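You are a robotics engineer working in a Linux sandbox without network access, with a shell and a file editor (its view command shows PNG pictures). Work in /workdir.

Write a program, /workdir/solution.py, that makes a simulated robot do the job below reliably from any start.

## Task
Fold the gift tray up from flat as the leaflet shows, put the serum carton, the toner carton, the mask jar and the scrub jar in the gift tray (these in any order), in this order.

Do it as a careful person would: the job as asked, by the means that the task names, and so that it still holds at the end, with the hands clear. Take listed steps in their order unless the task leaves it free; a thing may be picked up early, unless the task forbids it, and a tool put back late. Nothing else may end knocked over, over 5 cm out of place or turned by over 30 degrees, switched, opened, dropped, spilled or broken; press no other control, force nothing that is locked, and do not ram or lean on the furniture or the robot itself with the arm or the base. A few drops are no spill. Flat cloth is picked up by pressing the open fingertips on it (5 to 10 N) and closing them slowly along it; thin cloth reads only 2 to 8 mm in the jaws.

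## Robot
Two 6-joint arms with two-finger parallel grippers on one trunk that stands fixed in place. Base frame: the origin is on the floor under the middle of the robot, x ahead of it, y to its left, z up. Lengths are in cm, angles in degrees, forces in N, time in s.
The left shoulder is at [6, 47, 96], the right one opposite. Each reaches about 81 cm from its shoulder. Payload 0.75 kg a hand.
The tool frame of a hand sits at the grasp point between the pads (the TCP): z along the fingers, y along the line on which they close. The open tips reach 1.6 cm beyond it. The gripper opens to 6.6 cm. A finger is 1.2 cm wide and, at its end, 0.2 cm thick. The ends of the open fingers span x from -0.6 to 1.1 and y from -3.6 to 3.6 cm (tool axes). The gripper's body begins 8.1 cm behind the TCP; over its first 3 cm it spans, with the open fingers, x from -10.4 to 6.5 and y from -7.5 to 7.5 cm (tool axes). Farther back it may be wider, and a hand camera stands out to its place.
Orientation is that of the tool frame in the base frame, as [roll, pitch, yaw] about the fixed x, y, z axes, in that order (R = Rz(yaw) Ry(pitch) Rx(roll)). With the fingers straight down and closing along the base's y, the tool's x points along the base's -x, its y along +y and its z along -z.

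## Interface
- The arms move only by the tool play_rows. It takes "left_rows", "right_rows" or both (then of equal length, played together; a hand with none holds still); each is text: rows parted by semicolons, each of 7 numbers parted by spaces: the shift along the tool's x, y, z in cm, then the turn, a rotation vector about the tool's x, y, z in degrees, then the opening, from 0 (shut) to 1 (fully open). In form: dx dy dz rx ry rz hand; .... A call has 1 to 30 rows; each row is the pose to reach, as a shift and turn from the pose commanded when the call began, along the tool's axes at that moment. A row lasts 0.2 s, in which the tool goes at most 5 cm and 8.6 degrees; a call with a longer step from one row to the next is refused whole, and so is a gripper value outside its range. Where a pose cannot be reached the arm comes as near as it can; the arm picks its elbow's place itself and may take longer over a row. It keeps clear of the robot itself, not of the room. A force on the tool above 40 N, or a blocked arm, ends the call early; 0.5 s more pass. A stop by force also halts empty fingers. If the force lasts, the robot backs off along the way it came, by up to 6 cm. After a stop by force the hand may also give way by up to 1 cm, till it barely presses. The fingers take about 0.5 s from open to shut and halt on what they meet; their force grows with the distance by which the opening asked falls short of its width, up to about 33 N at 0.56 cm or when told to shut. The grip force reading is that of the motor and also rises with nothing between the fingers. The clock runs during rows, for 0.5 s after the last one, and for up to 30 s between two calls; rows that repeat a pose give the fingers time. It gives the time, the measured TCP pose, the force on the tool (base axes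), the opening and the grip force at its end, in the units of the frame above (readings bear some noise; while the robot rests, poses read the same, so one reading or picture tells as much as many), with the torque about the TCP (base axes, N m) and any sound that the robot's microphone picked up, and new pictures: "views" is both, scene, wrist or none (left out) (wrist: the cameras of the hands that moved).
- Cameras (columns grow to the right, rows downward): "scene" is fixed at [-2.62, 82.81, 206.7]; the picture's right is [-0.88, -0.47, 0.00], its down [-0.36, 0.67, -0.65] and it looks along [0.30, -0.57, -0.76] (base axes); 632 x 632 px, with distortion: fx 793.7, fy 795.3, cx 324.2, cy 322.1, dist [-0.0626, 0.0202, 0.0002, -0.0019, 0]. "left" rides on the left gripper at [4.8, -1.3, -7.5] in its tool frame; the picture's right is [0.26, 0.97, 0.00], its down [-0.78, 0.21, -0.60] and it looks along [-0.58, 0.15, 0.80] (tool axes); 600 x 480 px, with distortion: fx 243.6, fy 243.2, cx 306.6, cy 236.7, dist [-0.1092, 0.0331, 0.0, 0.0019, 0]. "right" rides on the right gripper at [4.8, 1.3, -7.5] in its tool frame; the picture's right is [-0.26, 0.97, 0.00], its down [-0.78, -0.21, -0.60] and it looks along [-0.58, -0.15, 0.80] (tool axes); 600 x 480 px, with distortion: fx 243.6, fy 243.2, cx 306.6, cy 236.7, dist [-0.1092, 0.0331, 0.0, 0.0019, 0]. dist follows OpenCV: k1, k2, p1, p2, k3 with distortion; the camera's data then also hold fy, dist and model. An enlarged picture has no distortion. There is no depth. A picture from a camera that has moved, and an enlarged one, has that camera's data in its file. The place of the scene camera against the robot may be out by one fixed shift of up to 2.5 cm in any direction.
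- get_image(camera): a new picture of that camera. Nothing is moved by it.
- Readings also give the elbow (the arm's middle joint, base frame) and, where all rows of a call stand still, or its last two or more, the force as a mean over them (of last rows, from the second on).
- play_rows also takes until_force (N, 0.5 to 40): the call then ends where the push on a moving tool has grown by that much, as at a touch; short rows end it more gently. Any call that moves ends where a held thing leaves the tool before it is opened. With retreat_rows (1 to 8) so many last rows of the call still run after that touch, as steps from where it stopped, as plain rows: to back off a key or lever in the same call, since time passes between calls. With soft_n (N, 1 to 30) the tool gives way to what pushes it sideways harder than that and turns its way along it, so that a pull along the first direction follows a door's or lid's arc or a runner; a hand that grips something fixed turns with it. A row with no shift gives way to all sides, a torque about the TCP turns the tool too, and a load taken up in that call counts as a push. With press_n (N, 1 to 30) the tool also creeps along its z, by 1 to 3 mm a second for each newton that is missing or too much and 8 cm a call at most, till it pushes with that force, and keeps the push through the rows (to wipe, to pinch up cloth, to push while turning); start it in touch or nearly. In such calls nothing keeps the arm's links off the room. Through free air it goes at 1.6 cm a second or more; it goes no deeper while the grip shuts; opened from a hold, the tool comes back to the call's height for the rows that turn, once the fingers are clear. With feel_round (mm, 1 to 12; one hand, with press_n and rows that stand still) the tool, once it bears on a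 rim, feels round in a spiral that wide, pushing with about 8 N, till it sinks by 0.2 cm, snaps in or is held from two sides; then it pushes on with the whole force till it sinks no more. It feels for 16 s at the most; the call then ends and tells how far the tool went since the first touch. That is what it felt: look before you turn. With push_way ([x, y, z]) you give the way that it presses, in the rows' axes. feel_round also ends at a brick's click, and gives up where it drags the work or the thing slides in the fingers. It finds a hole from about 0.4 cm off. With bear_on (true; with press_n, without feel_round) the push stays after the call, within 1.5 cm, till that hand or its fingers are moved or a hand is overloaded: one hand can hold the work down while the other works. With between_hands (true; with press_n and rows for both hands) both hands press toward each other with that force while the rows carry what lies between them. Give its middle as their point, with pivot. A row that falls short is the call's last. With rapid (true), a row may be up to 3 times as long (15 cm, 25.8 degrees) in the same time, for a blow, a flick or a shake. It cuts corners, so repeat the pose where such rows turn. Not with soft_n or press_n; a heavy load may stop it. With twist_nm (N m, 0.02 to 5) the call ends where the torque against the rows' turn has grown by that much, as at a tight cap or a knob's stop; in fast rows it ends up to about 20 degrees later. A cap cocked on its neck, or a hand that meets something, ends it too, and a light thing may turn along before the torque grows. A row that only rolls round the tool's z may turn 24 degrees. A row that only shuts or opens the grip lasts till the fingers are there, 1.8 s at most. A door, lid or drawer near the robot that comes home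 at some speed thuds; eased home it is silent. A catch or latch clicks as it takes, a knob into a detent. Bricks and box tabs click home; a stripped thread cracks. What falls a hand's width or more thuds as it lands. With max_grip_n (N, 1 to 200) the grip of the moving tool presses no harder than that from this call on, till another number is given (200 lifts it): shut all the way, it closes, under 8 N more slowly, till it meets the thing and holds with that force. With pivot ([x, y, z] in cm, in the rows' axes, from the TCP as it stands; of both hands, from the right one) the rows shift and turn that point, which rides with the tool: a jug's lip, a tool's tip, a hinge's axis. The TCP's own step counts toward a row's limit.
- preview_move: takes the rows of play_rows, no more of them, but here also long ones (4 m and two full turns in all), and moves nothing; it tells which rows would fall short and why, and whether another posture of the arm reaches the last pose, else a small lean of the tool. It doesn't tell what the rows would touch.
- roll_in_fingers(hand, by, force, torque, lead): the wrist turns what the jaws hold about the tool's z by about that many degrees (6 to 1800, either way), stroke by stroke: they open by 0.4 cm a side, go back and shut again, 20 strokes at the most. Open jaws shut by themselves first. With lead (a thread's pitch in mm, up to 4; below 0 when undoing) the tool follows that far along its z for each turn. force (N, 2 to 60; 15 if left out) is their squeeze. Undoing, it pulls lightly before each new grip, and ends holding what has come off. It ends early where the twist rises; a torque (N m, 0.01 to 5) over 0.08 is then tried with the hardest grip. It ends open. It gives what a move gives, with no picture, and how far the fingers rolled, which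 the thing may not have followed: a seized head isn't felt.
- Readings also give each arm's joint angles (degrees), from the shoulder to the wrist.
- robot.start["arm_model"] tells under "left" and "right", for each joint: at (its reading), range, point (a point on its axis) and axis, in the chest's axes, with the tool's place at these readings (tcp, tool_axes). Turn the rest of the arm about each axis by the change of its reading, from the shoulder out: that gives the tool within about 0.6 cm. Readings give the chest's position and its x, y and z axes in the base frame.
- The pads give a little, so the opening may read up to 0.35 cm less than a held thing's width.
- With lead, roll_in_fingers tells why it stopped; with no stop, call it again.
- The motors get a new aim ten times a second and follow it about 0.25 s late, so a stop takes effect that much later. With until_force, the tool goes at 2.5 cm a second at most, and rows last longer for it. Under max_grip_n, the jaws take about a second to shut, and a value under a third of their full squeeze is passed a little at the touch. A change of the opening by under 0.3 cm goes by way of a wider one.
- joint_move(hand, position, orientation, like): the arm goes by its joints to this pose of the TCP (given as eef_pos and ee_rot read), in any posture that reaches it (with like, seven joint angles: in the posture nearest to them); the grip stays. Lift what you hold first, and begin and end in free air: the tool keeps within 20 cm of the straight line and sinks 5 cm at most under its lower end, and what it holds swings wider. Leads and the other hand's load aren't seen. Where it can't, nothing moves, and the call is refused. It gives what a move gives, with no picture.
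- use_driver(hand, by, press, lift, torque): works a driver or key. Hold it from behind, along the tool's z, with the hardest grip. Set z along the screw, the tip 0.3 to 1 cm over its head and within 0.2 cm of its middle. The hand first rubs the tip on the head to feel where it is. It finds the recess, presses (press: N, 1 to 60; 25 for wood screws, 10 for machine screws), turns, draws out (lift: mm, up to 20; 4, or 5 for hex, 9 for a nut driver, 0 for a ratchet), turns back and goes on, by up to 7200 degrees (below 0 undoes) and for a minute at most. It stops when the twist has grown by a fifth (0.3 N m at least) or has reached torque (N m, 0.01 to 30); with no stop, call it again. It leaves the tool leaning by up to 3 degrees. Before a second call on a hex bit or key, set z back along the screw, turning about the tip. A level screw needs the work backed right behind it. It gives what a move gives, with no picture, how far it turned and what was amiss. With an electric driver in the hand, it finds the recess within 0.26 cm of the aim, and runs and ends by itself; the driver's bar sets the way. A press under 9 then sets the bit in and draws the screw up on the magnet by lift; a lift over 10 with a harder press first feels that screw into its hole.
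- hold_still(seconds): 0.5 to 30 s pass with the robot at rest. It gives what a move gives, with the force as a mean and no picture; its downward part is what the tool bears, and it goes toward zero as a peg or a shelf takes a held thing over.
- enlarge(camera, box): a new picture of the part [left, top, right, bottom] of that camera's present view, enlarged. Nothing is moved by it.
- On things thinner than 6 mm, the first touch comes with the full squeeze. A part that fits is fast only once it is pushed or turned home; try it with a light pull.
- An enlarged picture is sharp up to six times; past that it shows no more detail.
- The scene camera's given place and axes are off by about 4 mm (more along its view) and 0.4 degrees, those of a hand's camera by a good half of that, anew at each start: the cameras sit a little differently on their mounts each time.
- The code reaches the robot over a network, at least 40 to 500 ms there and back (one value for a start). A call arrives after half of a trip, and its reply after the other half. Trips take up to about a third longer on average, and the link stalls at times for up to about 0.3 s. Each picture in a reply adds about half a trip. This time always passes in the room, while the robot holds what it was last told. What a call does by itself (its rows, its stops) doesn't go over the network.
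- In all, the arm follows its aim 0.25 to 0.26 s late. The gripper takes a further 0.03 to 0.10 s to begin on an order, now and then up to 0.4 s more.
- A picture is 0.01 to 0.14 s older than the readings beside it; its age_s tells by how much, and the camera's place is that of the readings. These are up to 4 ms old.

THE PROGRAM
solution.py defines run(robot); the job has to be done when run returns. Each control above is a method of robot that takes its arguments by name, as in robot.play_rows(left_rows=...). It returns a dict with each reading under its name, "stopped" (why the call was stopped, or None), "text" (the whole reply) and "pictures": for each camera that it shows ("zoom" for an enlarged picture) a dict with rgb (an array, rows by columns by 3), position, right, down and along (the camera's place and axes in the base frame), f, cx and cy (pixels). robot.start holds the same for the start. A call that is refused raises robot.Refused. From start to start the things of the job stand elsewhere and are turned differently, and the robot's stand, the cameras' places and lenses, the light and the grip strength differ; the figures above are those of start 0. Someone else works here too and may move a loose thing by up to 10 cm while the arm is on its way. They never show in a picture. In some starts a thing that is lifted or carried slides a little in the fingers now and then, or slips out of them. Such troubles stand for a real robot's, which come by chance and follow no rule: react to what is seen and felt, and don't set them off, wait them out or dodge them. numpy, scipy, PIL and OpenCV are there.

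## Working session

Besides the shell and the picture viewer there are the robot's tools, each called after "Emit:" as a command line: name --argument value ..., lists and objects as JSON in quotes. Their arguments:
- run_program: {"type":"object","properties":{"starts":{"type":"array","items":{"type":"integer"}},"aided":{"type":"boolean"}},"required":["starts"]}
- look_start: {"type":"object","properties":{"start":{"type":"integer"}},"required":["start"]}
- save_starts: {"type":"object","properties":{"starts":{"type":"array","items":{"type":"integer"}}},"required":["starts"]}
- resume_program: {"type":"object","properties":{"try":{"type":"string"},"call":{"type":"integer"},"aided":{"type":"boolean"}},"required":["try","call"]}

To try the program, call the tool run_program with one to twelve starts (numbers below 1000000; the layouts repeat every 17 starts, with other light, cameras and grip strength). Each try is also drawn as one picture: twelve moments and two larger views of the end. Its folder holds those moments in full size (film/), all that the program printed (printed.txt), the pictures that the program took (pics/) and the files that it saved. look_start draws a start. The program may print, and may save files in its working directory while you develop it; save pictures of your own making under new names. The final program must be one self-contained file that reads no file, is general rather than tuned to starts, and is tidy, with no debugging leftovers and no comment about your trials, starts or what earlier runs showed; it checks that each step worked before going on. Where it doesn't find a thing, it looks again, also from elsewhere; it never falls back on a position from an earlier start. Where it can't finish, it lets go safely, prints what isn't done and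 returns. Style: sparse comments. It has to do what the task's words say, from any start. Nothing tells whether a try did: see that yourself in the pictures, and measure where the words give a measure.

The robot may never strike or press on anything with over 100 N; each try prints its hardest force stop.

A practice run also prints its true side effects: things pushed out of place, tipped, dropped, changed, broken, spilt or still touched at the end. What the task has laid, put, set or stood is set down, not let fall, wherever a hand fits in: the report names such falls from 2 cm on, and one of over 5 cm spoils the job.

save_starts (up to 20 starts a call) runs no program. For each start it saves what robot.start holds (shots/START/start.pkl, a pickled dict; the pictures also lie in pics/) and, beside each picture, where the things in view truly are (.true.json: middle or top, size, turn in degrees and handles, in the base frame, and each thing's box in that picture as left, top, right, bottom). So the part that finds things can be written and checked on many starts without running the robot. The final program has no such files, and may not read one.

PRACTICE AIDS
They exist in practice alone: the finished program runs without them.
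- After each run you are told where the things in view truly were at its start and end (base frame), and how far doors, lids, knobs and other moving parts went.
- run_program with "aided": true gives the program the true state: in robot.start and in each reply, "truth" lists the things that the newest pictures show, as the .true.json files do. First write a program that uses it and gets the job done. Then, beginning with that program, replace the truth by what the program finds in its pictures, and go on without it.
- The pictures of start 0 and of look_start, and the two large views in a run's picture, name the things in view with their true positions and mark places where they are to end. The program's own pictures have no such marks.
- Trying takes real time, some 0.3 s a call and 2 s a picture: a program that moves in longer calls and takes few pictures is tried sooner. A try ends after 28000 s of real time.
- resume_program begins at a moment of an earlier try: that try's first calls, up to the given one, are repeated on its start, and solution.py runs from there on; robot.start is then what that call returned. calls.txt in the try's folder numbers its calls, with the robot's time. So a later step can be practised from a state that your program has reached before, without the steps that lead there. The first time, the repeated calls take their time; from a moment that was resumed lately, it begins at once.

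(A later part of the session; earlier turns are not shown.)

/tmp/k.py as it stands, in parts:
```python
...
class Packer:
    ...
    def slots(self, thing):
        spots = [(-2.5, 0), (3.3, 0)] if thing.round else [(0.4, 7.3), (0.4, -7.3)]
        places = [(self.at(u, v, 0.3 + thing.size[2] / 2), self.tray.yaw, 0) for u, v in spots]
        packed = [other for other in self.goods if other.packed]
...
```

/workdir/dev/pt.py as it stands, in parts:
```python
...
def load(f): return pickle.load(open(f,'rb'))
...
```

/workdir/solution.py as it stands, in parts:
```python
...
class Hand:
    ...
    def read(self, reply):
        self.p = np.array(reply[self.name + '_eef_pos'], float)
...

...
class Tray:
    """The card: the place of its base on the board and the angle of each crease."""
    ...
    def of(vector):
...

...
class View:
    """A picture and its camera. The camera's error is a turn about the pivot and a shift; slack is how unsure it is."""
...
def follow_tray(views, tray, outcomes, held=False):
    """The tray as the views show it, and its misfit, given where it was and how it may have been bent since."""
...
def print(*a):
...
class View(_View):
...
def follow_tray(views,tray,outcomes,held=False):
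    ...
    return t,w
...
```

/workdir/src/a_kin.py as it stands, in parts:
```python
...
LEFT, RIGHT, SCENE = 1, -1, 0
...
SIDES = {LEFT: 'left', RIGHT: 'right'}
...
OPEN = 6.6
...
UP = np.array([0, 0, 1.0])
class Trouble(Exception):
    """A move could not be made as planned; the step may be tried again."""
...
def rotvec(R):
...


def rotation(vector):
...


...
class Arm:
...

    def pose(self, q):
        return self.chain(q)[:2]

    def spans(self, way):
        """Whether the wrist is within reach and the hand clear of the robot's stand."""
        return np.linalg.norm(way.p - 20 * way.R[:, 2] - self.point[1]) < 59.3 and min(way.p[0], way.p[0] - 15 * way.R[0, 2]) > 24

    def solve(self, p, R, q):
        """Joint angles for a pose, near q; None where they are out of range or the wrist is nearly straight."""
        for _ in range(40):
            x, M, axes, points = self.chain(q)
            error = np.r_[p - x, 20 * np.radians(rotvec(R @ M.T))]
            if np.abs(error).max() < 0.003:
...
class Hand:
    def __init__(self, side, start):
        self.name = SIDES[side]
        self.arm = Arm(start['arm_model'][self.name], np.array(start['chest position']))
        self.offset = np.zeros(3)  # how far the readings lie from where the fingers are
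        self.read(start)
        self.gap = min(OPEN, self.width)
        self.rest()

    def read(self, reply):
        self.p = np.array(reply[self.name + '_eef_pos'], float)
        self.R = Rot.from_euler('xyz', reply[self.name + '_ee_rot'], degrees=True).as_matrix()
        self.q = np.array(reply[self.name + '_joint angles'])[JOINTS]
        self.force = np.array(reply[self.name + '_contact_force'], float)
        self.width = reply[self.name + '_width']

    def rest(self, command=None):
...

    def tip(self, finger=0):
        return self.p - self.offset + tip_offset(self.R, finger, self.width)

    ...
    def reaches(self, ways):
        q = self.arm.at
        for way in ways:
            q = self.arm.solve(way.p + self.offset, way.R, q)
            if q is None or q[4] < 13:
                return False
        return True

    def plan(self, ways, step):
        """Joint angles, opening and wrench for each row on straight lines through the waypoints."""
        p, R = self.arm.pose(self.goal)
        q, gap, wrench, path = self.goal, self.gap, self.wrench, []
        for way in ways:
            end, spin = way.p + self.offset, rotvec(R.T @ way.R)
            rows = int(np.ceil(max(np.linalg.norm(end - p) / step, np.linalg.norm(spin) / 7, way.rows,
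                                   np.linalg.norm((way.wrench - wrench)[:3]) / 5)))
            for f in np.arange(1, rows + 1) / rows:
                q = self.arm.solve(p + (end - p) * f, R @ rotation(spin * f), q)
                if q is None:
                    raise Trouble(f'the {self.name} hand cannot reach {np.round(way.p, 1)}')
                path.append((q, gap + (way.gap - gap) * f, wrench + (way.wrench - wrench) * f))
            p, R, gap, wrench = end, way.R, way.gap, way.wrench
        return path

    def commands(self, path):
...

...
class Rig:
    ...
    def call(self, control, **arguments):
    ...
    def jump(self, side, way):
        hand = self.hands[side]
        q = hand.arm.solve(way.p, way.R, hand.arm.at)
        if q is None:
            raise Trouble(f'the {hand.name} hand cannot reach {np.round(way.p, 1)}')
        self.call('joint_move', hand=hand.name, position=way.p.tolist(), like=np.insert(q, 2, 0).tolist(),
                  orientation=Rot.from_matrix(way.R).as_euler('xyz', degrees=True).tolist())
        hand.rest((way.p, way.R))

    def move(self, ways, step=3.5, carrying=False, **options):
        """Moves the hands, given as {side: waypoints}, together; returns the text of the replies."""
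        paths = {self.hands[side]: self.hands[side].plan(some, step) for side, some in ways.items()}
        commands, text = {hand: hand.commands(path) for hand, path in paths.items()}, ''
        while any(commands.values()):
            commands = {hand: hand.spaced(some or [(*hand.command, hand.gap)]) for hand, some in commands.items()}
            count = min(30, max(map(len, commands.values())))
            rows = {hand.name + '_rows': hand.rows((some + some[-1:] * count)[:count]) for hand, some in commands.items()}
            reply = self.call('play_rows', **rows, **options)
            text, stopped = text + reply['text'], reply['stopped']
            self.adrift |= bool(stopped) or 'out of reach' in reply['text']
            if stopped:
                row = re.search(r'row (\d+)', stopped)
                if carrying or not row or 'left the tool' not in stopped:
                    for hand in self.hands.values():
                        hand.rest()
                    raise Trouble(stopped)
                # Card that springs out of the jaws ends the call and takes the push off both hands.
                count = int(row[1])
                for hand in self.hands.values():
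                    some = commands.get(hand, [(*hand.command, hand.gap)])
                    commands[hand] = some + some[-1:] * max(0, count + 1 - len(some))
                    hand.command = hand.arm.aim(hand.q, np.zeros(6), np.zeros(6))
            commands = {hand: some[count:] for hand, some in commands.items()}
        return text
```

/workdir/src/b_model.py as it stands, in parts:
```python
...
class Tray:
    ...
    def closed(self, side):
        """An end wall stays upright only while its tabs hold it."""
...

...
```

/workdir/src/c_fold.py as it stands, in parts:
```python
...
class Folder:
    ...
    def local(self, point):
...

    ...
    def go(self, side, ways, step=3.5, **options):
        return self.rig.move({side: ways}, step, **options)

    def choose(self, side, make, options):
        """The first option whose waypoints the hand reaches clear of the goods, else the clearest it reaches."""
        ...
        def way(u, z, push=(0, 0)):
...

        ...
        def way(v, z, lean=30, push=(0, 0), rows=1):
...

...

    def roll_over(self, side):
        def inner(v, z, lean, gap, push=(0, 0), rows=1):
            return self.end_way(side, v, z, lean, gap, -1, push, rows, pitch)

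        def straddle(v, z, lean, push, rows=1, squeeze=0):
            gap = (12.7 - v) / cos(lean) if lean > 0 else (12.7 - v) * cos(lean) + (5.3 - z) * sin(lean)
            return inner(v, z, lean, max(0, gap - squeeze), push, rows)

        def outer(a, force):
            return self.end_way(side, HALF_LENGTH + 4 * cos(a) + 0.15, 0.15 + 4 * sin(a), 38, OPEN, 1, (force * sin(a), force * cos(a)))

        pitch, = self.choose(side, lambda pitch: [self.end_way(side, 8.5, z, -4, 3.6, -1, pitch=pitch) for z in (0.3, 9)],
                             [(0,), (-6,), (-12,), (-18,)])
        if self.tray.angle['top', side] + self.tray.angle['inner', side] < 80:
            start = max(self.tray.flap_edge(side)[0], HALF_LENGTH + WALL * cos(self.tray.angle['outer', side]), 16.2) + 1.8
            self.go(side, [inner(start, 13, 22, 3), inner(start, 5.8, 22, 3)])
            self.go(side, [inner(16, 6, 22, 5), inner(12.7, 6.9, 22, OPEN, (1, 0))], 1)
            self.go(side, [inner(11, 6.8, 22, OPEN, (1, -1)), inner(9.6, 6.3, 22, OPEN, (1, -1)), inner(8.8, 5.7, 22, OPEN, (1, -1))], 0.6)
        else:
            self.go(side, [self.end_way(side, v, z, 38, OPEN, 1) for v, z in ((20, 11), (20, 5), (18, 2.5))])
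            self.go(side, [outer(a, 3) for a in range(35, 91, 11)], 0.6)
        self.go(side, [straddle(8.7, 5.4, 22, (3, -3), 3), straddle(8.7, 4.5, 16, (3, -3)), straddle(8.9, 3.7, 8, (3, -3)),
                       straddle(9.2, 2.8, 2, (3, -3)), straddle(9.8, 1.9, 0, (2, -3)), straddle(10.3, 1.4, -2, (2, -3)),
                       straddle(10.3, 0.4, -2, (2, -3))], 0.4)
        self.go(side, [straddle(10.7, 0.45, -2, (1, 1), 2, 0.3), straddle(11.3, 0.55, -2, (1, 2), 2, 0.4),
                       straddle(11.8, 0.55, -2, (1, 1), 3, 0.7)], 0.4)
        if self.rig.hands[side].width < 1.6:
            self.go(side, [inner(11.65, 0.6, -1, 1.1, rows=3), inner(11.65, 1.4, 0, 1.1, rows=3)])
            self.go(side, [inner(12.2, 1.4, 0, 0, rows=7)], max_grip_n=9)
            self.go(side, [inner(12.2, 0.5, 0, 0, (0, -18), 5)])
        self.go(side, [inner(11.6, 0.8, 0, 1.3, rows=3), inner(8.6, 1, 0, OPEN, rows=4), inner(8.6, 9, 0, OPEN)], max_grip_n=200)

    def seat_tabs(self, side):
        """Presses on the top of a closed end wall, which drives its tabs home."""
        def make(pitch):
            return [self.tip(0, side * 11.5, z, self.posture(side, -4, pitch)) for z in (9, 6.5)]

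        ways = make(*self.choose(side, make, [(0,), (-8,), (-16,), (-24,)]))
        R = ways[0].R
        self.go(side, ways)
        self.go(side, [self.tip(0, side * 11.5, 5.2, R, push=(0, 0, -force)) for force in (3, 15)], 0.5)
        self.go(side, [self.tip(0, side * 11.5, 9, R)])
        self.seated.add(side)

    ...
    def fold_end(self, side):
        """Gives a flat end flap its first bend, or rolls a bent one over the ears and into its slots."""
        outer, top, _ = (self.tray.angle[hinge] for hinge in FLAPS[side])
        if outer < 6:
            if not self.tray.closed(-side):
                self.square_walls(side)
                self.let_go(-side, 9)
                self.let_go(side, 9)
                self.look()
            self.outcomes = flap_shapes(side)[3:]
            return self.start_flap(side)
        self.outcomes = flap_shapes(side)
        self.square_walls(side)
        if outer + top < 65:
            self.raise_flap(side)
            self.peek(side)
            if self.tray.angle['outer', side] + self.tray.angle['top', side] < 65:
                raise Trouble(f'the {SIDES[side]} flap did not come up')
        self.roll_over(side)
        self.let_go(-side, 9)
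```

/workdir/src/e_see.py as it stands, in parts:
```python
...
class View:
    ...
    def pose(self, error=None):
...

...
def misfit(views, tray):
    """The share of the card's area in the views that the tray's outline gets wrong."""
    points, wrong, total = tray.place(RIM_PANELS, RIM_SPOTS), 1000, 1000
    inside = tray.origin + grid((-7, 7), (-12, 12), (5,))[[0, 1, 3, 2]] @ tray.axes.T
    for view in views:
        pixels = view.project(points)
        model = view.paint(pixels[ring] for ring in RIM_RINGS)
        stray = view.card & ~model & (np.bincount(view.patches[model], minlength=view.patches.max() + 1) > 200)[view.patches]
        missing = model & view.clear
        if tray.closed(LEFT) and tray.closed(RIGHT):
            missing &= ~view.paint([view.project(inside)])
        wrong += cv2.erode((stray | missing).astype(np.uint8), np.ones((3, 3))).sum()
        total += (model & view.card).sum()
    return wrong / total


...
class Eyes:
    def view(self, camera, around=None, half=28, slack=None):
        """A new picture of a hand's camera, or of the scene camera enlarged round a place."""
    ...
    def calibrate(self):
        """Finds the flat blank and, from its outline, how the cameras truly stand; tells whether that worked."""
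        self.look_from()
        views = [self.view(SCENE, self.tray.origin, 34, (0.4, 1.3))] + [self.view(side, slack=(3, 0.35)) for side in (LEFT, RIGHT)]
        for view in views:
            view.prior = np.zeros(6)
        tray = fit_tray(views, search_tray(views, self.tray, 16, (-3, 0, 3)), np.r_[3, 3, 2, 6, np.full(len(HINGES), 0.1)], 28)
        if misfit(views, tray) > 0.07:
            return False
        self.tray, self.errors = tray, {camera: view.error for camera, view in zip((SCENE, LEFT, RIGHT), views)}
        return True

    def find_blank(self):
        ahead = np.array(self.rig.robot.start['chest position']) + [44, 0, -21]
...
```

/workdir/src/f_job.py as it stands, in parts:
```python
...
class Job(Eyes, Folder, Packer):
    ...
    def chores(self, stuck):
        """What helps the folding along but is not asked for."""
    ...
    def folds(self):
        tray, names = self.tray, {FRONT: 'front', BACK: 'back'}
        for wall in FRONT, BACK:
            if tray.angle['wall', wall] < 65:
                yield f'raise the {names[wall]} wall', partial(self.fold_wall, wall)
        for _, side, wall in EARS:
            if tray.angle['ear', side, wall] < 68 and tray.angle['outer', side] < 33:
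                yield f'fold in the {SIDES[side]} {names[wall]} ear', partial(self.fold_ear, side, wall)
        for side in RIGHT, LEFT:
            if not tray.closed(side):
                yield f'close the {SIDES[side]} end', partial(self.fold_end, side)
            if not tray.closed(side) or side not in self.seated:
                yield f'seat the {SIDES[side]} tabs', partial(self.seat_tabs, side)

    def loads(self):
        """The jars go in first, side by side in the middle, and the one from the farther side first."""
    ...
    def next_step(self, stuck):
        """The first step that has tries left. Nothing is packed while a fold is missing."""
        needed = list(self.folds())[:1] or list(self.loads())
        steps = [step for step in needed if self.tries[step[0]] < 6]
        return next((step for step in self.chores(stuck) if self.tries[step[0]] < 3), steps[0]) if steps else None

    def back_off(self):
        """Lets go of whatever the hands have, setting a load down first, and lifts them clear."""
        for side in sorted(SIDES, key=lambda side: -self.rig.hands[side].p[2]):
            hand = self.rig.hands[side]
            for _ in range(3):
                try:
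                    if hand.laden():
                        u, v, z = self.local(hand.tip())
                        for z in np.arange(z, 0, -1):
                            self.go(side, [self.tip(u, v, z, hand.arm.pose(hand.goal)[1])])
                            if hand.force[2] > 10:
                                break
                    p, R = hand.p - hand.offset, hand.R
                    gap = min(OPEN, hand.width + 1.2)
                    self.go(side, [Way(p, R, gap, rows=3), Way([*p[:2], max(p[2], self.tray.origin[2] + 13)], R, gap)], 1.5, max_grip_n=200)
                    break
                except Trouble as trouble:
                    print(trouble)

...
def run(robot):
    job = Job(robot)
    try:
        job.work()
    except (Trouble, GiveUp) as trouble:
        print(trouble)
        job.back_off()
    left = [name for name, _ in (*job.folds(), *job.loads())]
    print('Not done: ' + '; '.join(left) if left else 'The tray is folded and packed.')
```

```bash
cd /workdir && ls -l --time-style=full-iso runs/065_start104/v0{01,10,20,30}.pkl runs/065_start104/solution.py runs/065_start104/film.png | awk '{print $7,$9}'; awk '{print $4}' runs/065_start104/calls.txt | sort | uniq -c; cat > /tmp/c2.py <<'E'
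exec(open('/workdir/dev/pt.py').read())
def vload(f):
    d=load(f); V=[]
    for args,err in d['views']:
        p={**args[0],'rgb':cv2.imdecode(args[0]['rgb'],1)}
        V.append(View(p,*args[1:]))
    return d,V
import cProfile,pstats
pr=cProfile.Profile()
for f in sorted(glob.glob('/workdir/runs/065_start104/v*.pkl')):
    t0=time.time(); d,V=vload(f); t1=time.time()
    if 'was' in d:
        pr.enable(); t,w=follow_tray(V,Tray.of(d['was']),d['outcomes'],d['held']); pr.disable(); print(f[-8:],f'{t1-t0:.1f} {time.time()-t1:.1f}',end=' | ')
pstats.Stats(pr).sort_stats('cumtime').print_stats(12)
E
python3 /tmp/c2.py | cut -c1-600
```

```text
00:00:00.000000000 runs/065_start104/film.png
00:31:29.276381362 runs/065_start104/solution.py
00:32:15.933968696 runs/065_start104/v001.pkl
00:39:45.617064808 runs/065_start104/v010.pkl
00:48:04.067107269 runs/065_start104/v020.pkl
00:51:56.397563873 runs/065_start104/v030.pkl
     30 enlarge
     60 get_image
      6 joint_move
    278 play_rows
v001.pkl 0.2 1.0 | v003.pkl 0.2 0.9 | v004.pkl 0.1 1.1 | v005.pkl 0.1 1.5 | v006.pkl 0.1 1.4 | v007.pkl 0.1 1.1 | v008.pkl 0.1 1.2 | v009.pkl 0.1 1.3 | v010.pkl 0.2 1.9 | v011.pkl 0.2 1.0 | v012.pkl 0.2 1.9 | v013.pkl 0.1 1.0 | v014.pkl 0.1 1.2 | v015.pkl 0.1 3.5 | v016.pkl 0.1 1.0 | v017.pkl 0.1 1.5 | v018.pkl 0.1 1.3 | v019.pkl 0.1 2.4 | v020.pkl 0.1 3.1 | v021.pkl 0.1 0.9 | v023.pkl 0.1 2.5 | v024.pkl 0.1 2.5 | v026.pkl 0.1 0.9 | v028.pkl 0.1 0.9 | v030.pkl 0.1 0.8 |          5278856 function calls in 37.765 seconds

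   Ordered by: cumulative time
   List reduced from 193 to 12 due to restriction <12>

   ncalls  tottime  percall  cumtime  percall filename:lineno(function)
       25    0.002    0.000   37.761    1.510 <string>:593(follow_tray)
       68    0.005    0.000   22.935    0.337 <string>:595(fitted)
       68    2.518    0.037   22.119    0.325 <string>:528(fit_tray)
     1196    6.805    0.006   14.401    0.012 <string>:559(misfit)
       47    0.014    0.000   13.468    0.287 {built-in method builtins.min}
     1104    0.008    0.000   13.331    0.012 <string>:607(<lambda>)
    58103    5.102    0.000    9.544    0.000 <string>:479(project)
     2328    1.579    0.001    5.909    0.003 <string>:515(outline)
    17225    1.495    0.000    5.421    0.000 <string>:350(place)
    13872    0.047    0.000    5.150    0.000 <string>:530(rim)
     6764    0.677    0.000    4.412    0.001 <string>:495(paint)
    17225    2.196    0.000    3.926    0.000 <string>:330(frames)
```

```bash
cd /workdir && grep -n "hand\.R\|hand\.p\b\|\.goal\|offset\|arm\.solve\|\]\.p\b" src/[c-f]*.py | cut -c1-210
```

```text
src/c_fold.py:56:        hand.offset[2] = np.clip(hand.offset[2] + found - CARD, -1.2, 1.2)
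src/c_fold.py:61:        R = hand.arm.pose(hand.goal)[1]
src/d_pack.py:71:        q = hand.arm.solve(way.p + hand.offset, way.R, hand.arm.at)
src/d_pack.py:74:        z, ways = hand.arm.pose(hand.goal)[0][2] - hand.offset[2], []
src/d_pack.py:75:        parts = int(np.abs(q - hand.goal).max() / 20) + 1
src/d_pack.py:77:            p, R = hand.arm.pose(hand.goal + (q - hand.goal) * f)
src/d_pack.py:78:            p = p - hand.offset
src/e_see.py:253:        offsets = step * np.arange(-3, 4)
src/e_see.py:255:        found, score = best(middle + grid(offsets, offsets, [0]), found.yaw + np.array(turns), margins)
src/e_see.py:272:            pivot, slack = self.rig.hands[camera].p, slack or (0.5, 0.15)
src/e_see.py:358:        view.error = np.r_[view.error[:3], -self.rig.hands[side].offset]
src/f_job.py:67:        for side in sorted(SIDES, key=lambda side: -self.rig.hands[side].p[2]):
src/f_job.py:74:                            self.go(side, [self.tip(u, v, z, hand.arm.pose(hand.goal)[1])])
src/f_job.py:77:                    p, R = hand.p - hand.offset, hand.R
```

```bash
cd /workdir && cp -r src /tmp/src_065 && python3 - <<'E'
import re
def sub(f,a,b,n=1):
    s=open(f).read(); assert s.count(a)>=1,(f,a); 
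    if n==1: assert s.count(a)==1,(f,a,s.count(a))
    open(f,'w').write(s.replace(a,b))
A='src/a_kin.py';C='src/c_fold.py';D='src/d_pack.py';E='src/e_see.py';F='src/f_job.py'
sub(A,"""        self.offset = np.zeros(3)  # how far the readings lie from where the fingers are
""","""        self.offset, self.skew = np.zeros(3), np.eye(3)  # how the readings differ from the fingers' true pose
        self.clicks = 0
""")
sub(A,"self.R = Rot.from_euler('xyz', reply[self.name + '_ee_rot'], degrees=True).as_matrix()","self.R = self.skew @ Rot.from_euler('xyz', reply[self.name + '_ee_rot'], degrees=True).as_matrix()")
sub(A,"""    def tip(self, finger=0):
""","""    def pose(self, q):
        p, R = self.arm.pose(q)
        return p - self.offset, self.skew @ R

    def solve(self, p, R, near=None):
        q = self.arm.solve(p + self.offset, self.skew.T @ R, self.arm.at if near is None else near)
        if q is None:
            raise Trouble(f'the {self.name} hand cannot reach {np.round(p, 1)}')
        return q

    def tip(self, finger=0):
""")
sub(A,"q = self.arm.solve(way.p + self.offset, way.R, q)","q = self.arm.solve(way.p + self.offset, self.skew.T @ way.R, q)")
sub(A,"        p, R = self.arm.pose(self.goal)\n","        p, R = self.pose(self.goal)\n")
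sub(A,"end, spin = way.p + self.offset, rotvec(R.T @ way.R)","shift, spin = way.p - p, rotvec(R.T @ way.R)")
sub(A,"max(np.linalg.norm(end - p) / step","max(np.linalg.norm(shift) / step")
sub(A,"""                q = self.arm.solve(p + (end - p) * f, R @ rotation(spin * f), q)
                if q is None:
                    raise Trouble(f'the {self.name} hand cannot reach {np.round(way.p, 1)}')
""","""                q = self.solve(p + shift * f, R @ rotation(spin * f), q)
""")
sub(A,"p, R, gap, wrench = end, way.R","p, R, gap, wrench = way.p, way.R")
sub(A,"""        q = hand.arm.solve(way.p, way.R, hand.arm.at)
        if q is None:
            raise Trouble(f'the {hand.name} hand cannot reach {np.round(way.p, 1)}')
        self.call('joint_move', hand=hand.name, position=way.p.tolist(), like=np.insert(q, 2, 0).tolist(),
                  orientation=Rot.from_matrix(way.R).as_euler('xyz', degrees=True).tolist())
        hand.rest((way.p, way.R))
""","""        q = hand.solve(way.p, way.R)
        p, R = hand.arm.pose(q)
        self.call('joint_move', hand=hand.name, position=p.tolist(), like=np.insert(q, 2, 0).tolist(),
                  orientation=Rot.from_matrix(R).as_euler('xyz', degrees=True).tolist())
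        hand.rest((p, R))
""")
sub(A,'together; returns the text of the replies."""','together."""')
sub(A,"commands, text = {hand: hand.commands(path) for hand, path in paths.items()}, ''","commands = {hand: hand.commands(path) for hand, path in paths.items()}")
sub(A,"""            text, stopped = text + reply['text'], reply['stopped']
""","""            stopped = reply['stopped']
            for hand in paths:
                hand.clicks += ''.join(re.findall('heard:.*', reply['text'])).count('click')
""")
sub(A,"        return text\n","")
sub(C,"        return self.rig.move({side: ways}, step, **options)","        self.rig.move({side: ways}, step, **options)")
sub(C,"R = hand.arm.pose(hand.goal)[1]","R = hand.pose(hand.goal)[1]")
sub(D,"""        q = hand.arm.solve(way.p + hand.offset, way.R, hand.arm.at)
        if q is None:
            raise Trouble(f'the {hand.name} hand cannot reach {np.round(way.p, 1)}')
        z, ways = hand.arm.pose(hand.goal)[0][2] - hand.offset[2], []
""","""        q, z, ways = hand.solve(way.p, way.R), hand.pose(hand.goal)[0][2], []
""")
sub(D,"""            p, R = hand.arm.pose(hand.goal + (q - hand.goal) * f)
            p = p - hand.offset
""","""            p, R = hand.pose(hand.goal + (q - hand.goal) * f)
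""")
sub(F,"hand.arm.pose(hand.goal)[1]","hand.pose(hand.goal)[1]")
sub(E,"""        for view in views:
            view.prior = np.zeros(6)
""","""        for view, sag in zip(views, (0, 0.3, 0.3)):
            view.prior = np.r_[0, 0, 0, -sag * UP]
""")
sub(E,"""zip((SCENE, LEFT, RIGHT), views)}
""","""zip((SCENE, LEFT, RIGHT), views)}
        for side, hand in self.rig.hands.items():
            hand.skew = rotation(self.errors[side][:3])
""")
sub(E,"view.error = np.r_[view.error[:3], -self.rig.hands[side].offset]","view.error = view.error * [1, 1, 1, 0, 0, 1]")
# roll over
s=open(C).read()
i=s.index("                       straddle(9.2, 2.8, 2, (3, -3))"); j=s.index("    def seat_tabs")
s=s[:i]+'''                       straddle(9.2, 2.8, 2, (3, -3)), straddle(9.8, 1.9, 0, (2, -3))], 0.4)
        for _ in range(3):
            # Any downward push from here on would dig the tabs into the base short of their slots.
            z = self.local(hand.tip(-side))[2]
            self.go(side, [straddle(9.9, z + 0.1, 0, (2, 0), 2), straddle(10.7, z + 0.15, -2, (1, 1), 2, 0.3),
                           straddle(11.3, z + 0.2, -2, (1, 2), 2, 0.4), straddle(11.8, z + 0.2, -2, (1, 1), 3, 0.7)], 0.4)
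            if hand.width < 1.8:
                break
            self.go(side, [straddle(9.4, z, 0, (2, 0), 3), straddle(9.4, z + 0.5, 0, (2, 0), 2)])
        for _ in range(3):
            if hand.width > 1.8 or hand.clicks >= 2:
                break
            self.go(side, [inner(11.65, self.local(hand.tip(-side))[2], -1, 1.1, rows=3), inner(11.65, 1.4, 0, 1.1, rows=3)])
            self.go(side, [inner(12.2, 1.4, 0, 0, rows=7)], max_grip_n=9)
            self.go(side, [inner(12.2, 0.5, 0, 0, (0, -18), 5)])
        z = max(0.8, self.local(hand.tip(-side))[2])
        self.go(side, [inner(11.6, z, 0, max(1.3, hand.width), rows=3), inner(8.6, z + 0.2, 0, OPEN, rows=4), inner(8.6, 9, 0, OPEN)], max_grip_n=200)

'''+s[j:]
open(C,'w').write(s)
sub(C,"""    def roll_over(self, side):
""",'''    def roll_over(self, side):
        """Turns the inner panel down between the jaws and works its two tabs into their slots."""
''')
sub(C,"""        pitch, = self.choose(side, lambda pitch""","""        hand = self.rig.hands[side]
        pitch, = self.choose(side, lambda pitch""")
sub(C,"""        if outer < 6:
""","""        self.seated.discard(side)
        if not self.tray.closed(side):
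            self.rig.hands[side].clicks = 0
        if outer < 6:
""")
sub(F,'''            if not tray.closed(side) or side not in self.seated:
                yield f'seat the {SIDES[side]} tabs', partial(self.seat_tabs, side)
''','''
    def tabs(self):
        """An end wall can look closed while only friction holds it; each of its tabs clicks as it takes."""
        for side in filter(self.tray.closed, SIDES):
            if self.rig.hands[side].clicks < 2:
                yield f'latch the {SIDES[side]} tabs', partial(self.fold_end, side)
            if side not in self.seated:
                yield f'seat the {SIDES[side]} tabs', partial(self.seat_tabs, side)
''')
sub(F,"        return next((step for step in self.chores(stuck) if self.tries[step[0]] < 3), steps[0]) if steps else None",
"""        first = [step for step in (*self.chores(stuck), *self.tabs()) if self.tries[step[0]] < 3]
        return (first + steps)[0] if steps else None""")
sub(F,"(*job.folds(), *job.loads())","(*job.folds(), *job.tabs(), *job.loads())")
E
./mk3 dev/dbg.py
```

```text
(no output)
```

Emit:
run_program --starts '[103,105,109,116]' --aided true

```text
start 103: the program ran to its end; ended at 693 s after 345 calls; force stops 0; side effects: none; picture: runs/066_start103/film.png
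truly, at the start (base frame, cm): gift tray middle [45.1, 3.4, 74.9], turned -89.0 degrees; serum carton middle [58.5, 36.5, 76.5], turned -46.0 degrees; gift tray inside top [45.5, 3.4, 75.1], turned -89.0 degrees; toner carton middle [59.5, -27.9, 76.5], turned -76.0 degrees; mask jar middle [46.7, 41.1, 76.4], turned -160.0 degrees; scrub jar middle [34.1, -22.1, 76.8], turned 171.0 degrees; gift tray right front ear middle [35.8, -12.2, 74.9], turned to 0.0 degrees (shut 90.0, open 0.0); gift tray right outer wall middle [45.3, -11.7, 74.9], turned to 0.0 degrees (shut 90.0, open 0.0); gift tray right wall top middle [45.4, -14.6, 74.9], turned to 0.0 degrees (shut 90.0, open 0.0); gift tray right inner wall middle [45.5, -17.4, 74.9], turned to 0.0 degrees (shut 90.0, open 0.0); gift tray front wall middle [35.4, 3.2, 74.9], turned to 0.0 degrees (shut 90.0, open 0.0); gift tray left front ear middle [35.2, 18.7, 74.9], turned to 0.0 degrees (shut 90.0, open 0.0); blue work board middle [47.1, 3.5, 74.4], turned -89.0 degrees; gift tray right back ear middle [54.9, -11.8, 74.9], turned to 0.0 degrees (shut 90.0, open 0.0); gift tray left outer wall middle [44.8, 18.6, 74.9], turned to 0.0 degrees (shut 90.0, open 0.0); gift tray left wall top middle [44.8, 21.5, 74.9], turned to -0.0 degrees (shut 90.0, open 0.0)
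truly, at the end (base frame, cm): gift tray middle [38.6, 3.9, 74.9], turned -85.0 degrees; serum carton middle [38.7, 11.2, 76.8], turned 7.0 degrees; gift tray inside top [39.0, 3.9, 75.1], turned -85.0 degrees; toner carton middle [39.5, -3.4, 76.8], turned 7.0 degrees; mask jar middle [41.7, 3.9, 77.1], turned -152.0 degrees; scrub jar middle [36.0, 3.8, 77.1], turned 177.0 degrees; gift tray right wall top middle [39.7, -8.3, 80.0], turned to 94.2 degrees (shut 90.0, open 0.0); gift tray left wall top middle [37.5, 16.1, 80.0], turned to 94.0 degrees (shut 90.0, open 0.0); gift tray right outer wall middle [39.7, -8.6, 77.5], turned to 89.5 degrees (shut 90.0, open 0.0); gift tray left outer wall middle [37.5, 16.5, 77.5], turned to 89.5 degrees (shut 90.0, open 0.0); gift tray right inner wall middle [39.7, -7.9, 77.5], turned to 85.0 degrees (shut 90.0, open 0.0); gift tray left inner wall middle [37.5, 15.7, 77.5], turned to 85.1 degrees (shut 90.0, open 0.0); gift tray front wall middle [31.5, 3.3, 77.5], turned to 91.4 degrees (shut 90.0, open 0.0); gift tray back wall middle [45.7, 4.5, 77.5], turned to 91.5 degrees (shut 90.0, open 0.0); blue work board middle [47.1, 3.5, 74.4], turned -89.0 degrees; pink face cloth middle [38.7, -44.6, 76.0]
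truly, parts that move: gift tray right front ear turns from 90 (shut) to 0 (open) degrees: 0 at the start, -76.8 to 166.4 on the way, 89.6 at the end; gift tray right outer wall turns from 90 (shut) to 0 (open) degrees: 0 at the start, 0 to 90.5 on the way, 89.5 at the end; gift tray right wall top turns from 90 (shut) to 0 (open) degrees: 0 at the start, 0 to 99 on the way, 94.2 at the end; gift tray right inner wall turns from 90 (shut) to 0 (open) degrees: 0 at the start, 0 to 110.5 on the way, 85 at the end; gift tray front wall turns from 90 (shut) to 0 (open) degrees: 0 at the start, 0 to 160.3 on the way, 91.4 at the end; gift tray left front ear turns from 90 (shut) to 0 (open) degrees: 0 at the start, -76.8 to 165.2 on the way, 89.6 at the end; gift tray right back ear turns from 90 (shut) to 0 (open) degrees: 0 at the start, -76.9 to 166.8 on the way, 89.6 at the end; gift tray left outer wall turns from 90 (shut) to 0 (open) degrees: 0 at the start, 0 to 90.5 on the way, 89.5 at the end
retried: {}
The tray is folded and packed.

start 105: the program ran to its end; ended at 796 s after 431 calls; force stops 0; side effects: none; picture: runs/066_start105/film.png
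truly, at the start (base frame, cm): gift tray middle [50.0, -3.4, 74.9], turned -91.0 degrees; serum carton middle [67.0, 19.8, 76.5], turned 68.0 degrees; gift tray inside top [50.4, -3.4, 75.1], turned -91.0 degrees; toner carton middle [61.5, -32.8, 76.5], turned 122.0 degrees; mask jar middle [41.1, 29.2, 76.8], turned 154.0 degrees; scrub jar middle [37.4, -32.6, 76.8], turned -24.0 degrees; gift tray left front ear middle [40.7, 12.2, 74.9], turned to 0.0 degrees (shut 90.0, open 0.0); gift tray right front ear middle [40.1, -18.6, 74.9], turned to 0.0 degrees (shut 90.0, open 0.0); gift tray right inner wall middle [49.5, -24.3, 74.9], turned to 0.0 degrees (shut 90.0, open 0.0); gift tray right wall top middle [49.6, -21.4, 74.9], turned to 0.0 degrees (shut 90.0, open 0.0); gift tray right outer wall middle [49.7, -18.5, 74.9], turned to 0.0 degrees (shut 90.0, open 0.0); gift tray front wall middle [40.3, -3.2, 74.9], turned to 0.0 degrees (shut 90.0, open 0.0); gift tray left outer wall middle [50.3, 11.8, 74.9], turned to 0.0 degrees (shut 90.0, open 0.0); gift tray left wall top middle [50.4, 14.6, 74.9], turned to 0.0 degrees (shut 90.0, open 0.0); gift tray left inner wall middle [50.4, 17.5, 74.9], turned to 0.0 degrees (shut 90.0, open 0.0); gift tray right back ear middle [59.2, -19.0, 74.9], turned to 0.0 degrees (shut 90.0, open 0.0)
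truly, at the end (base frame, cm): gift tray middle [38.8, -3.7, 74.9], turned -94.0 degrees; serum carton middle [40.1, 4.2, 76.8], turned -5.0 degrees; gift tray inside top [39.2, -3.7, 75.1], turned -94.0 degrees; toner carton middle [39.1, -10.9, 76.8], turned 178.0 degrees; mask jar middle [36.7, -3.3, 77.1], turned 150.0 degrees; scrub jar middle [42.1, -3.7, 77.1], turned -30.0 degrees; gift tray left wall top middle [39.7, 8.5, 80.0], turned to 92.8 degrees (shut 90.0, open 0.0); gift tray right wall top middle [38.0, -16.0, 80.0], turned to 92.6 degrees (shut 90.0, open 0.0); gift tray left outer wall middle [39.7, 8.9, 77.5], turned to 89.5 degrees (shut 90.0, open 0.0); gift tray right outer wall middle [37.9, -16.3, 77.5], turned to 89.5 degrees (shut 90.0, open 0.0); gift tray left inner wall middle [39.7, 8.1, 77.5], turned to 86.4 degrees (shut 90.0, open 0.0); gift tray right inner wall middle [38.0, -15.6, 77.5], turned to 86.6 degrees (shut 90.0, open 0.0); gift tray front wall middle [31.8, -3.2, 77.5], turned to 91.4 degrees (shut 90.0, open 0.0); gift tray back wall middle [45.9, -4.2, 77.5], turned to 91.5 degrees (shut 90.0, open 0.0); blue work board middle [52.1, -3.5, 74.4], turned -91.0 degrees; pink face cloth middle [43.7, -54.6, 76.0]
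truly, parts that move: gift tray left front ear turns from 90 (shut) to 0 (open) degrees: 0 at the start, -76.3 to 170.6 on the way, 89.6 at the end; gift tray right front ear turns from 90 (shut) to 0 (open) degrees: 0 at the start, -76.3 to 171.4 on the way, 89.6 at the end; gift tray right inner wall turns from 90 (shut) to 0 (open) degrees: 0 at the start, 0 to 109 on the way, 86.6 at the end; gift tray right wall top turns from 90 (shut) to 0 (open) degrees: 0 at the start, 0 to 99.5 on the way, 92.6 at the end; gift tray right outer wall turns from 90 (shut) to 0 (open) degrees: 0 at the start, 0 to 90.5 on the way, 89.5 at the end; gift tray front wall turns from 90 (shut) to 0 (open) degrees: 0 at the start, -2.6 to 160.2 on the way, 91.4 at the end; gift tray left outer wall turns from 90 (shut) to 0 (open) degrees: 0 at the start, 0 to 90.5 on the way, 89.5 at the end; gift tray left wall top turns from 90 (shut) to 0 (open) degrees: 0 at the start, 0 to 99.6 on the way, 92.8 at the end
retried: {'close the right end': 3, 'close the left end': 3}
The tray is folded and packed.

start 109: the program ran to its end; ended at 755 s after 375 calls; force stops 1, the hardest at 40 N; side effects: none; picture: runs/066_start109/film.png
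truly, at the start (base frame, cm): gift tray middle [38.6, -2.1, 74.9], turned -90.0 degrees; serum carton middle [33.0, 35.6, 76.3], turned 27.0 degrees; gift tray inside top [39.0, -2.1, 75.1], turned -90.0 degrees; toner carton middle [47.7, -38.5, 76.5], turned -43.0 degrees; mask jar middle [48.2, 32.8, 76.8], turned -82.0 degrees; scrub jar middle [52.5, -24.8, 76.8], turned -165.0 degrees; gift tray left front ear middle [28.9, 13.3, 74.9], turned to 0.0 degrees (shut 90.0, open 0.0); gift tray left outer wall middle [38.5, 13.1, 74.9], turned to 0.0 degrees (shut 90.0, open 0.0); gift tray left wall top middle [38.4, 16.0, 74.9], turned to -0.0 degrees (shut 90.0, open 0.0); gift tray left inner wall middle [38.4, 18.8, 74.9], turned to -0.0 degrees (shut 90.0, open 0.0); gift tray front wall middle [28.9, -2.1, 74.9], turned to 0.0 degrees (shut 90.0, open 0.0); gift tray right front ear middle [29.1, -17.6, 74.9], turned to 0.0 degrees (shut 90.0, open 0.0); gift tray left back ear middle [48.0, 13.5, 74.9], turned to 0.0 degrees (shut 90.0, open 0.0); blue work board middle [40.6, -2.0, 74.4], turned -90.0 degrees; gift tray right outer wall middle [38.7, -17.2, 74.9], turned to 0.0 degrees (shut 90.0, open 0.0); gift tray right wall top middle [38.8, -20.1, 74.9], turned to -0.0 degrees (shut 90.0, open 0.0)
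truly, at the end (base frame, cm): gift tray middle [38.3, -1.6, 74.9], turned -87.0 degrees; serum carton middle [37.8, 6.0, 76.8], turned 4.0 degrees; gift tray inside top [38.7, -1.6, 75.1], turned -87.0 degrees; toner carton middle [39.0, -9.4, 76.8], turned 4.0 degrees; mask jar middle [35.2, -1.5, 77.1], turned -80.0 degrees; scrub jar middle [41.6, -2.0, 77.1], turned -162.0 degrees; gift tray left wall top middle [37.7, 10.6, 80.0], turned to 92.3 degrees (shut 90.0, open 0.0); gift tray right wall top middle [38.9, -13.9, 80.0], turned to 92.0 degrees (shut 90.0, open 0.0); gift tray left outer wall middle [37.7, 11.0, 77.5], turned to 89.5 degrees (shut 90.0, open 0.0); gift tray right outer wall middle [38.9, -14.2, 77.5], turned to 89.5 degrees (shut 90.0, open 0.0); gift tray left inner wall middle [37.8, 10.2, 77.5], turned to 86.9 degrees (shut 90.0, open 0.0); gift tray right inner wall middle [38.9, -13.5, 77.5], turned to 87.2 degrees (shut 90.0, open 0.0); gift tray front wall middle [31.3, -2.0, 77.5], turned to 91.4 degrees (shut 90.0, open 0.0); gift tray back wall middle [45.4, -1.3, 77.5], turned to 91.5 degrees (shut 90.0, open 0.0); blue work board middle [40.7, -2.0, 74.4], turned -90.0 degrees; leaflet middle [72.8, -23.1, 87.3], turned -89.0 degrees
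truly, parts that move: gift tray left front ear turns from 90 (shut) to 0 (open) degrees: 0 at the start, -73.8 to 165.3 on the way, 89.6 at the end; gift tray left outer wall turns from 90 (shut) to 0 (open) degrees: 0 at the start, 0 to 90.6 on the way, 89.5 at the end; gift tray left wall top turns from 90 (shut) to 0 (open) degrees: -0 at the start, -0 to 99.3 on the way, 92.3 at the end; gift tray left inner wall turns from 90 (shut) to 0 (open) degrees: -0 at the start, -0 to 103.4 on the way, 86.9 at the end; gift tray front wall turns from 90 (shut) to 0 (open) degrees: 0 at the start, 0 to 159.4 on the way, 91.4 at the end; gift tray right front ear turns from 90 (shut) to 0 (open) degrees: 0 at the start, -73.8 to 166.8 on the way, 89.6 at the end; gift tray left back ear turns from 90 (shut) to 0 (open) degrees: 0 at the start, -78.9 to 170.7 on the way, 89.6 at the end; gift tray right outer wall turns from 90 (shut) to 0 (open) degrees: 0 at the start, 0 to 90.5 on the way, 89.5 at the end
stopped in row 5 (right hand): the force on the tool passed its limit at 40 N (the readings are from after the
retried: {'close the right end': 3, 'close the left end': 3}
The tray is folded and packed.

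start 116: the program ran to its end; ended at 845 s after 437 calls; force stops 0; side effects: none; picture: runs/066_start116/film.png
truly, at the start (base frame, cm): gift tray middle [45.8, -4.2, 74.9], turned -88.0 degrees; serum carton middle [60.1, 27.7, 76.5], turned 41.0 degrees; gift tray inside top [46.2, -4.2, 75.1], turned -88.0 degrees; toner carton middle [61.4, -34.0, 76.5], turned 122.0 degrees; mask jar middle [48.1, 26.3, 76.8], turned 167.0 degrees; scrub jar middle [35.3, -34.9, 76.8], turned -84.0 degrees; gift tray right front ear middle [36.8, -20.0, 74.9], turned to 0.0 degrees (shut 90.0, open 0.0); gift tray left inner wall middle [44.9, 16.7, 74.9], turned to 0.0 degrees (shut 90.0, open 0.0); gift tray left front ear middle [35.6, 10.9, 74.9], turned to 0.0 degrees (shut 90.0, open 0.0); gift tray left wall top middle [45.0, 13.9, 74.9], turned to 0.0 degrees (shut 90.0, open 0.0); gift tray left outer wall middle [45.1, 11.0, 74.9], turned to 0.0 degrees (shut 90.0, open 0.0); gift tray right wall top middle [46.5, -22.2, 74.9], turned to 0.0 degrees (shut 90.0, open 0.0); gift tray right outer wall middle [46.4, -19.3, 74.9], turned to 0.0 degrees (shut 90.0, open 0.0); gift tray right inner wall middle [46.6, -25.0, 74.9], turned to 0.0 degrees (shut 90.0, open 0.0); gift tray front wall middle [36.0, -4.6, 74.9], turned to 0.0 degrees (shut 90.0, open 0.0); gift tray left back ear middle [54.7, 11.6, 74.9], turned to 0.0 degrees (shut 90.0, open 0.0)
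truly, at the end (base frame, cm): gift tray middle [41.1, -6.0, 74.9], turned -91.0 degrees; serum carton middle [41.5, 1.5, 76.8], turned -2.0 degrees; gift tray inside top [41.5, -6.0, 75.1], turned -91.0 degrees; toner carton middle [41.7, -13.7, 76.8], turned 176.0 degrees; mask jar middle [39.0, -5.4, 77.1], turned 167.0 degrees; scrub jar middle [44.4, -6.2, 77.1], turned -81.0 degrees; gift tray right wall top middle [40.8, -18.2, 80.0], turned to 91.1 degrees (shut 90.0, open 0.0); gift tray left wall top middle [41.4, 6.3, 80.0], turned to 92.9 degrees (shut 90.0, open 0.0); gift tray right outer wall middle [40.8, -18.6, 77.5], turned to 89.5 degrees (shut 90.0, open 0.0); gift tray right inner wall middle [40.8, -17.8, 77.5], turned to 88.1 degrees (shut 90.0, open 0.0); gift tray left outer wall middle [41.4, 6.6, 77.5], turned to 89.5 degrees (shut 90.0, open 0.0); gift tray left inner wall middle [41.4, 5.9, 77.5], turned to 86.3 degrees (shut 90.0, open 0.0); gift tray back wall middle [48.2, -6.1, 77.5], turned to 91.4 degrees (shut 90.0, open 0.0); gift tray front wall middle [34.0, -5.8, 77.5], turned to 91.4 degrees (shut 90.0, open 0.0); blue work board middle [47.9, -4.2, 74.4], turned -88.0 degrees; pink face cloth middle [38.7, -54.6, 76.0]
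truly, parts that move: gift tray right front ear turns from 90 (shut) to 0 (open) degrees: 0 at the start, -78.9 to 159.8 on the way, 89.6 at the end; gift tray left inner wall turns from 90 (shut) to 0 (open) degrees: 0 at the start, 0 to 109.3 on the way, 86.3 at the end; gift tray left front ear turns from 90 (shut) to 0 (open) degrees: 0 at the start, -78.9 to 163.8 on the way, 89.6 at the end; gift tray left wall top turns from 90 (shut) to 0 (open) degrees: 0 at the start, -0.1 to 99.2 on the way, 92.9 at the end; gift tray left outer wall turns from 90 (shut) to 0 (open) degrees: 0 at the start, 0 to 90.6 on the way, 89.5 at the end; gift tray right wall top turns from 90 (shut) to 0 (open) degrees: 0 at the start, 0 to 99.2 on the way, 91.1 at the end; gift tray right outer wall turns from 90 (shut) to 0 (open) degrees: 0 at the start, 0 to 90.6 on the way, 89.5 at the end; gift tray right inner wall turns from 90 (shut) to 0 (open) degrees: 0 at the start, 0 to 109 on the way, 88.1 at the end
retried: {'fold in the left back ear': 2, 'close the right end': 3, 'close the left end': 3}
The tray is folded and packed.
```

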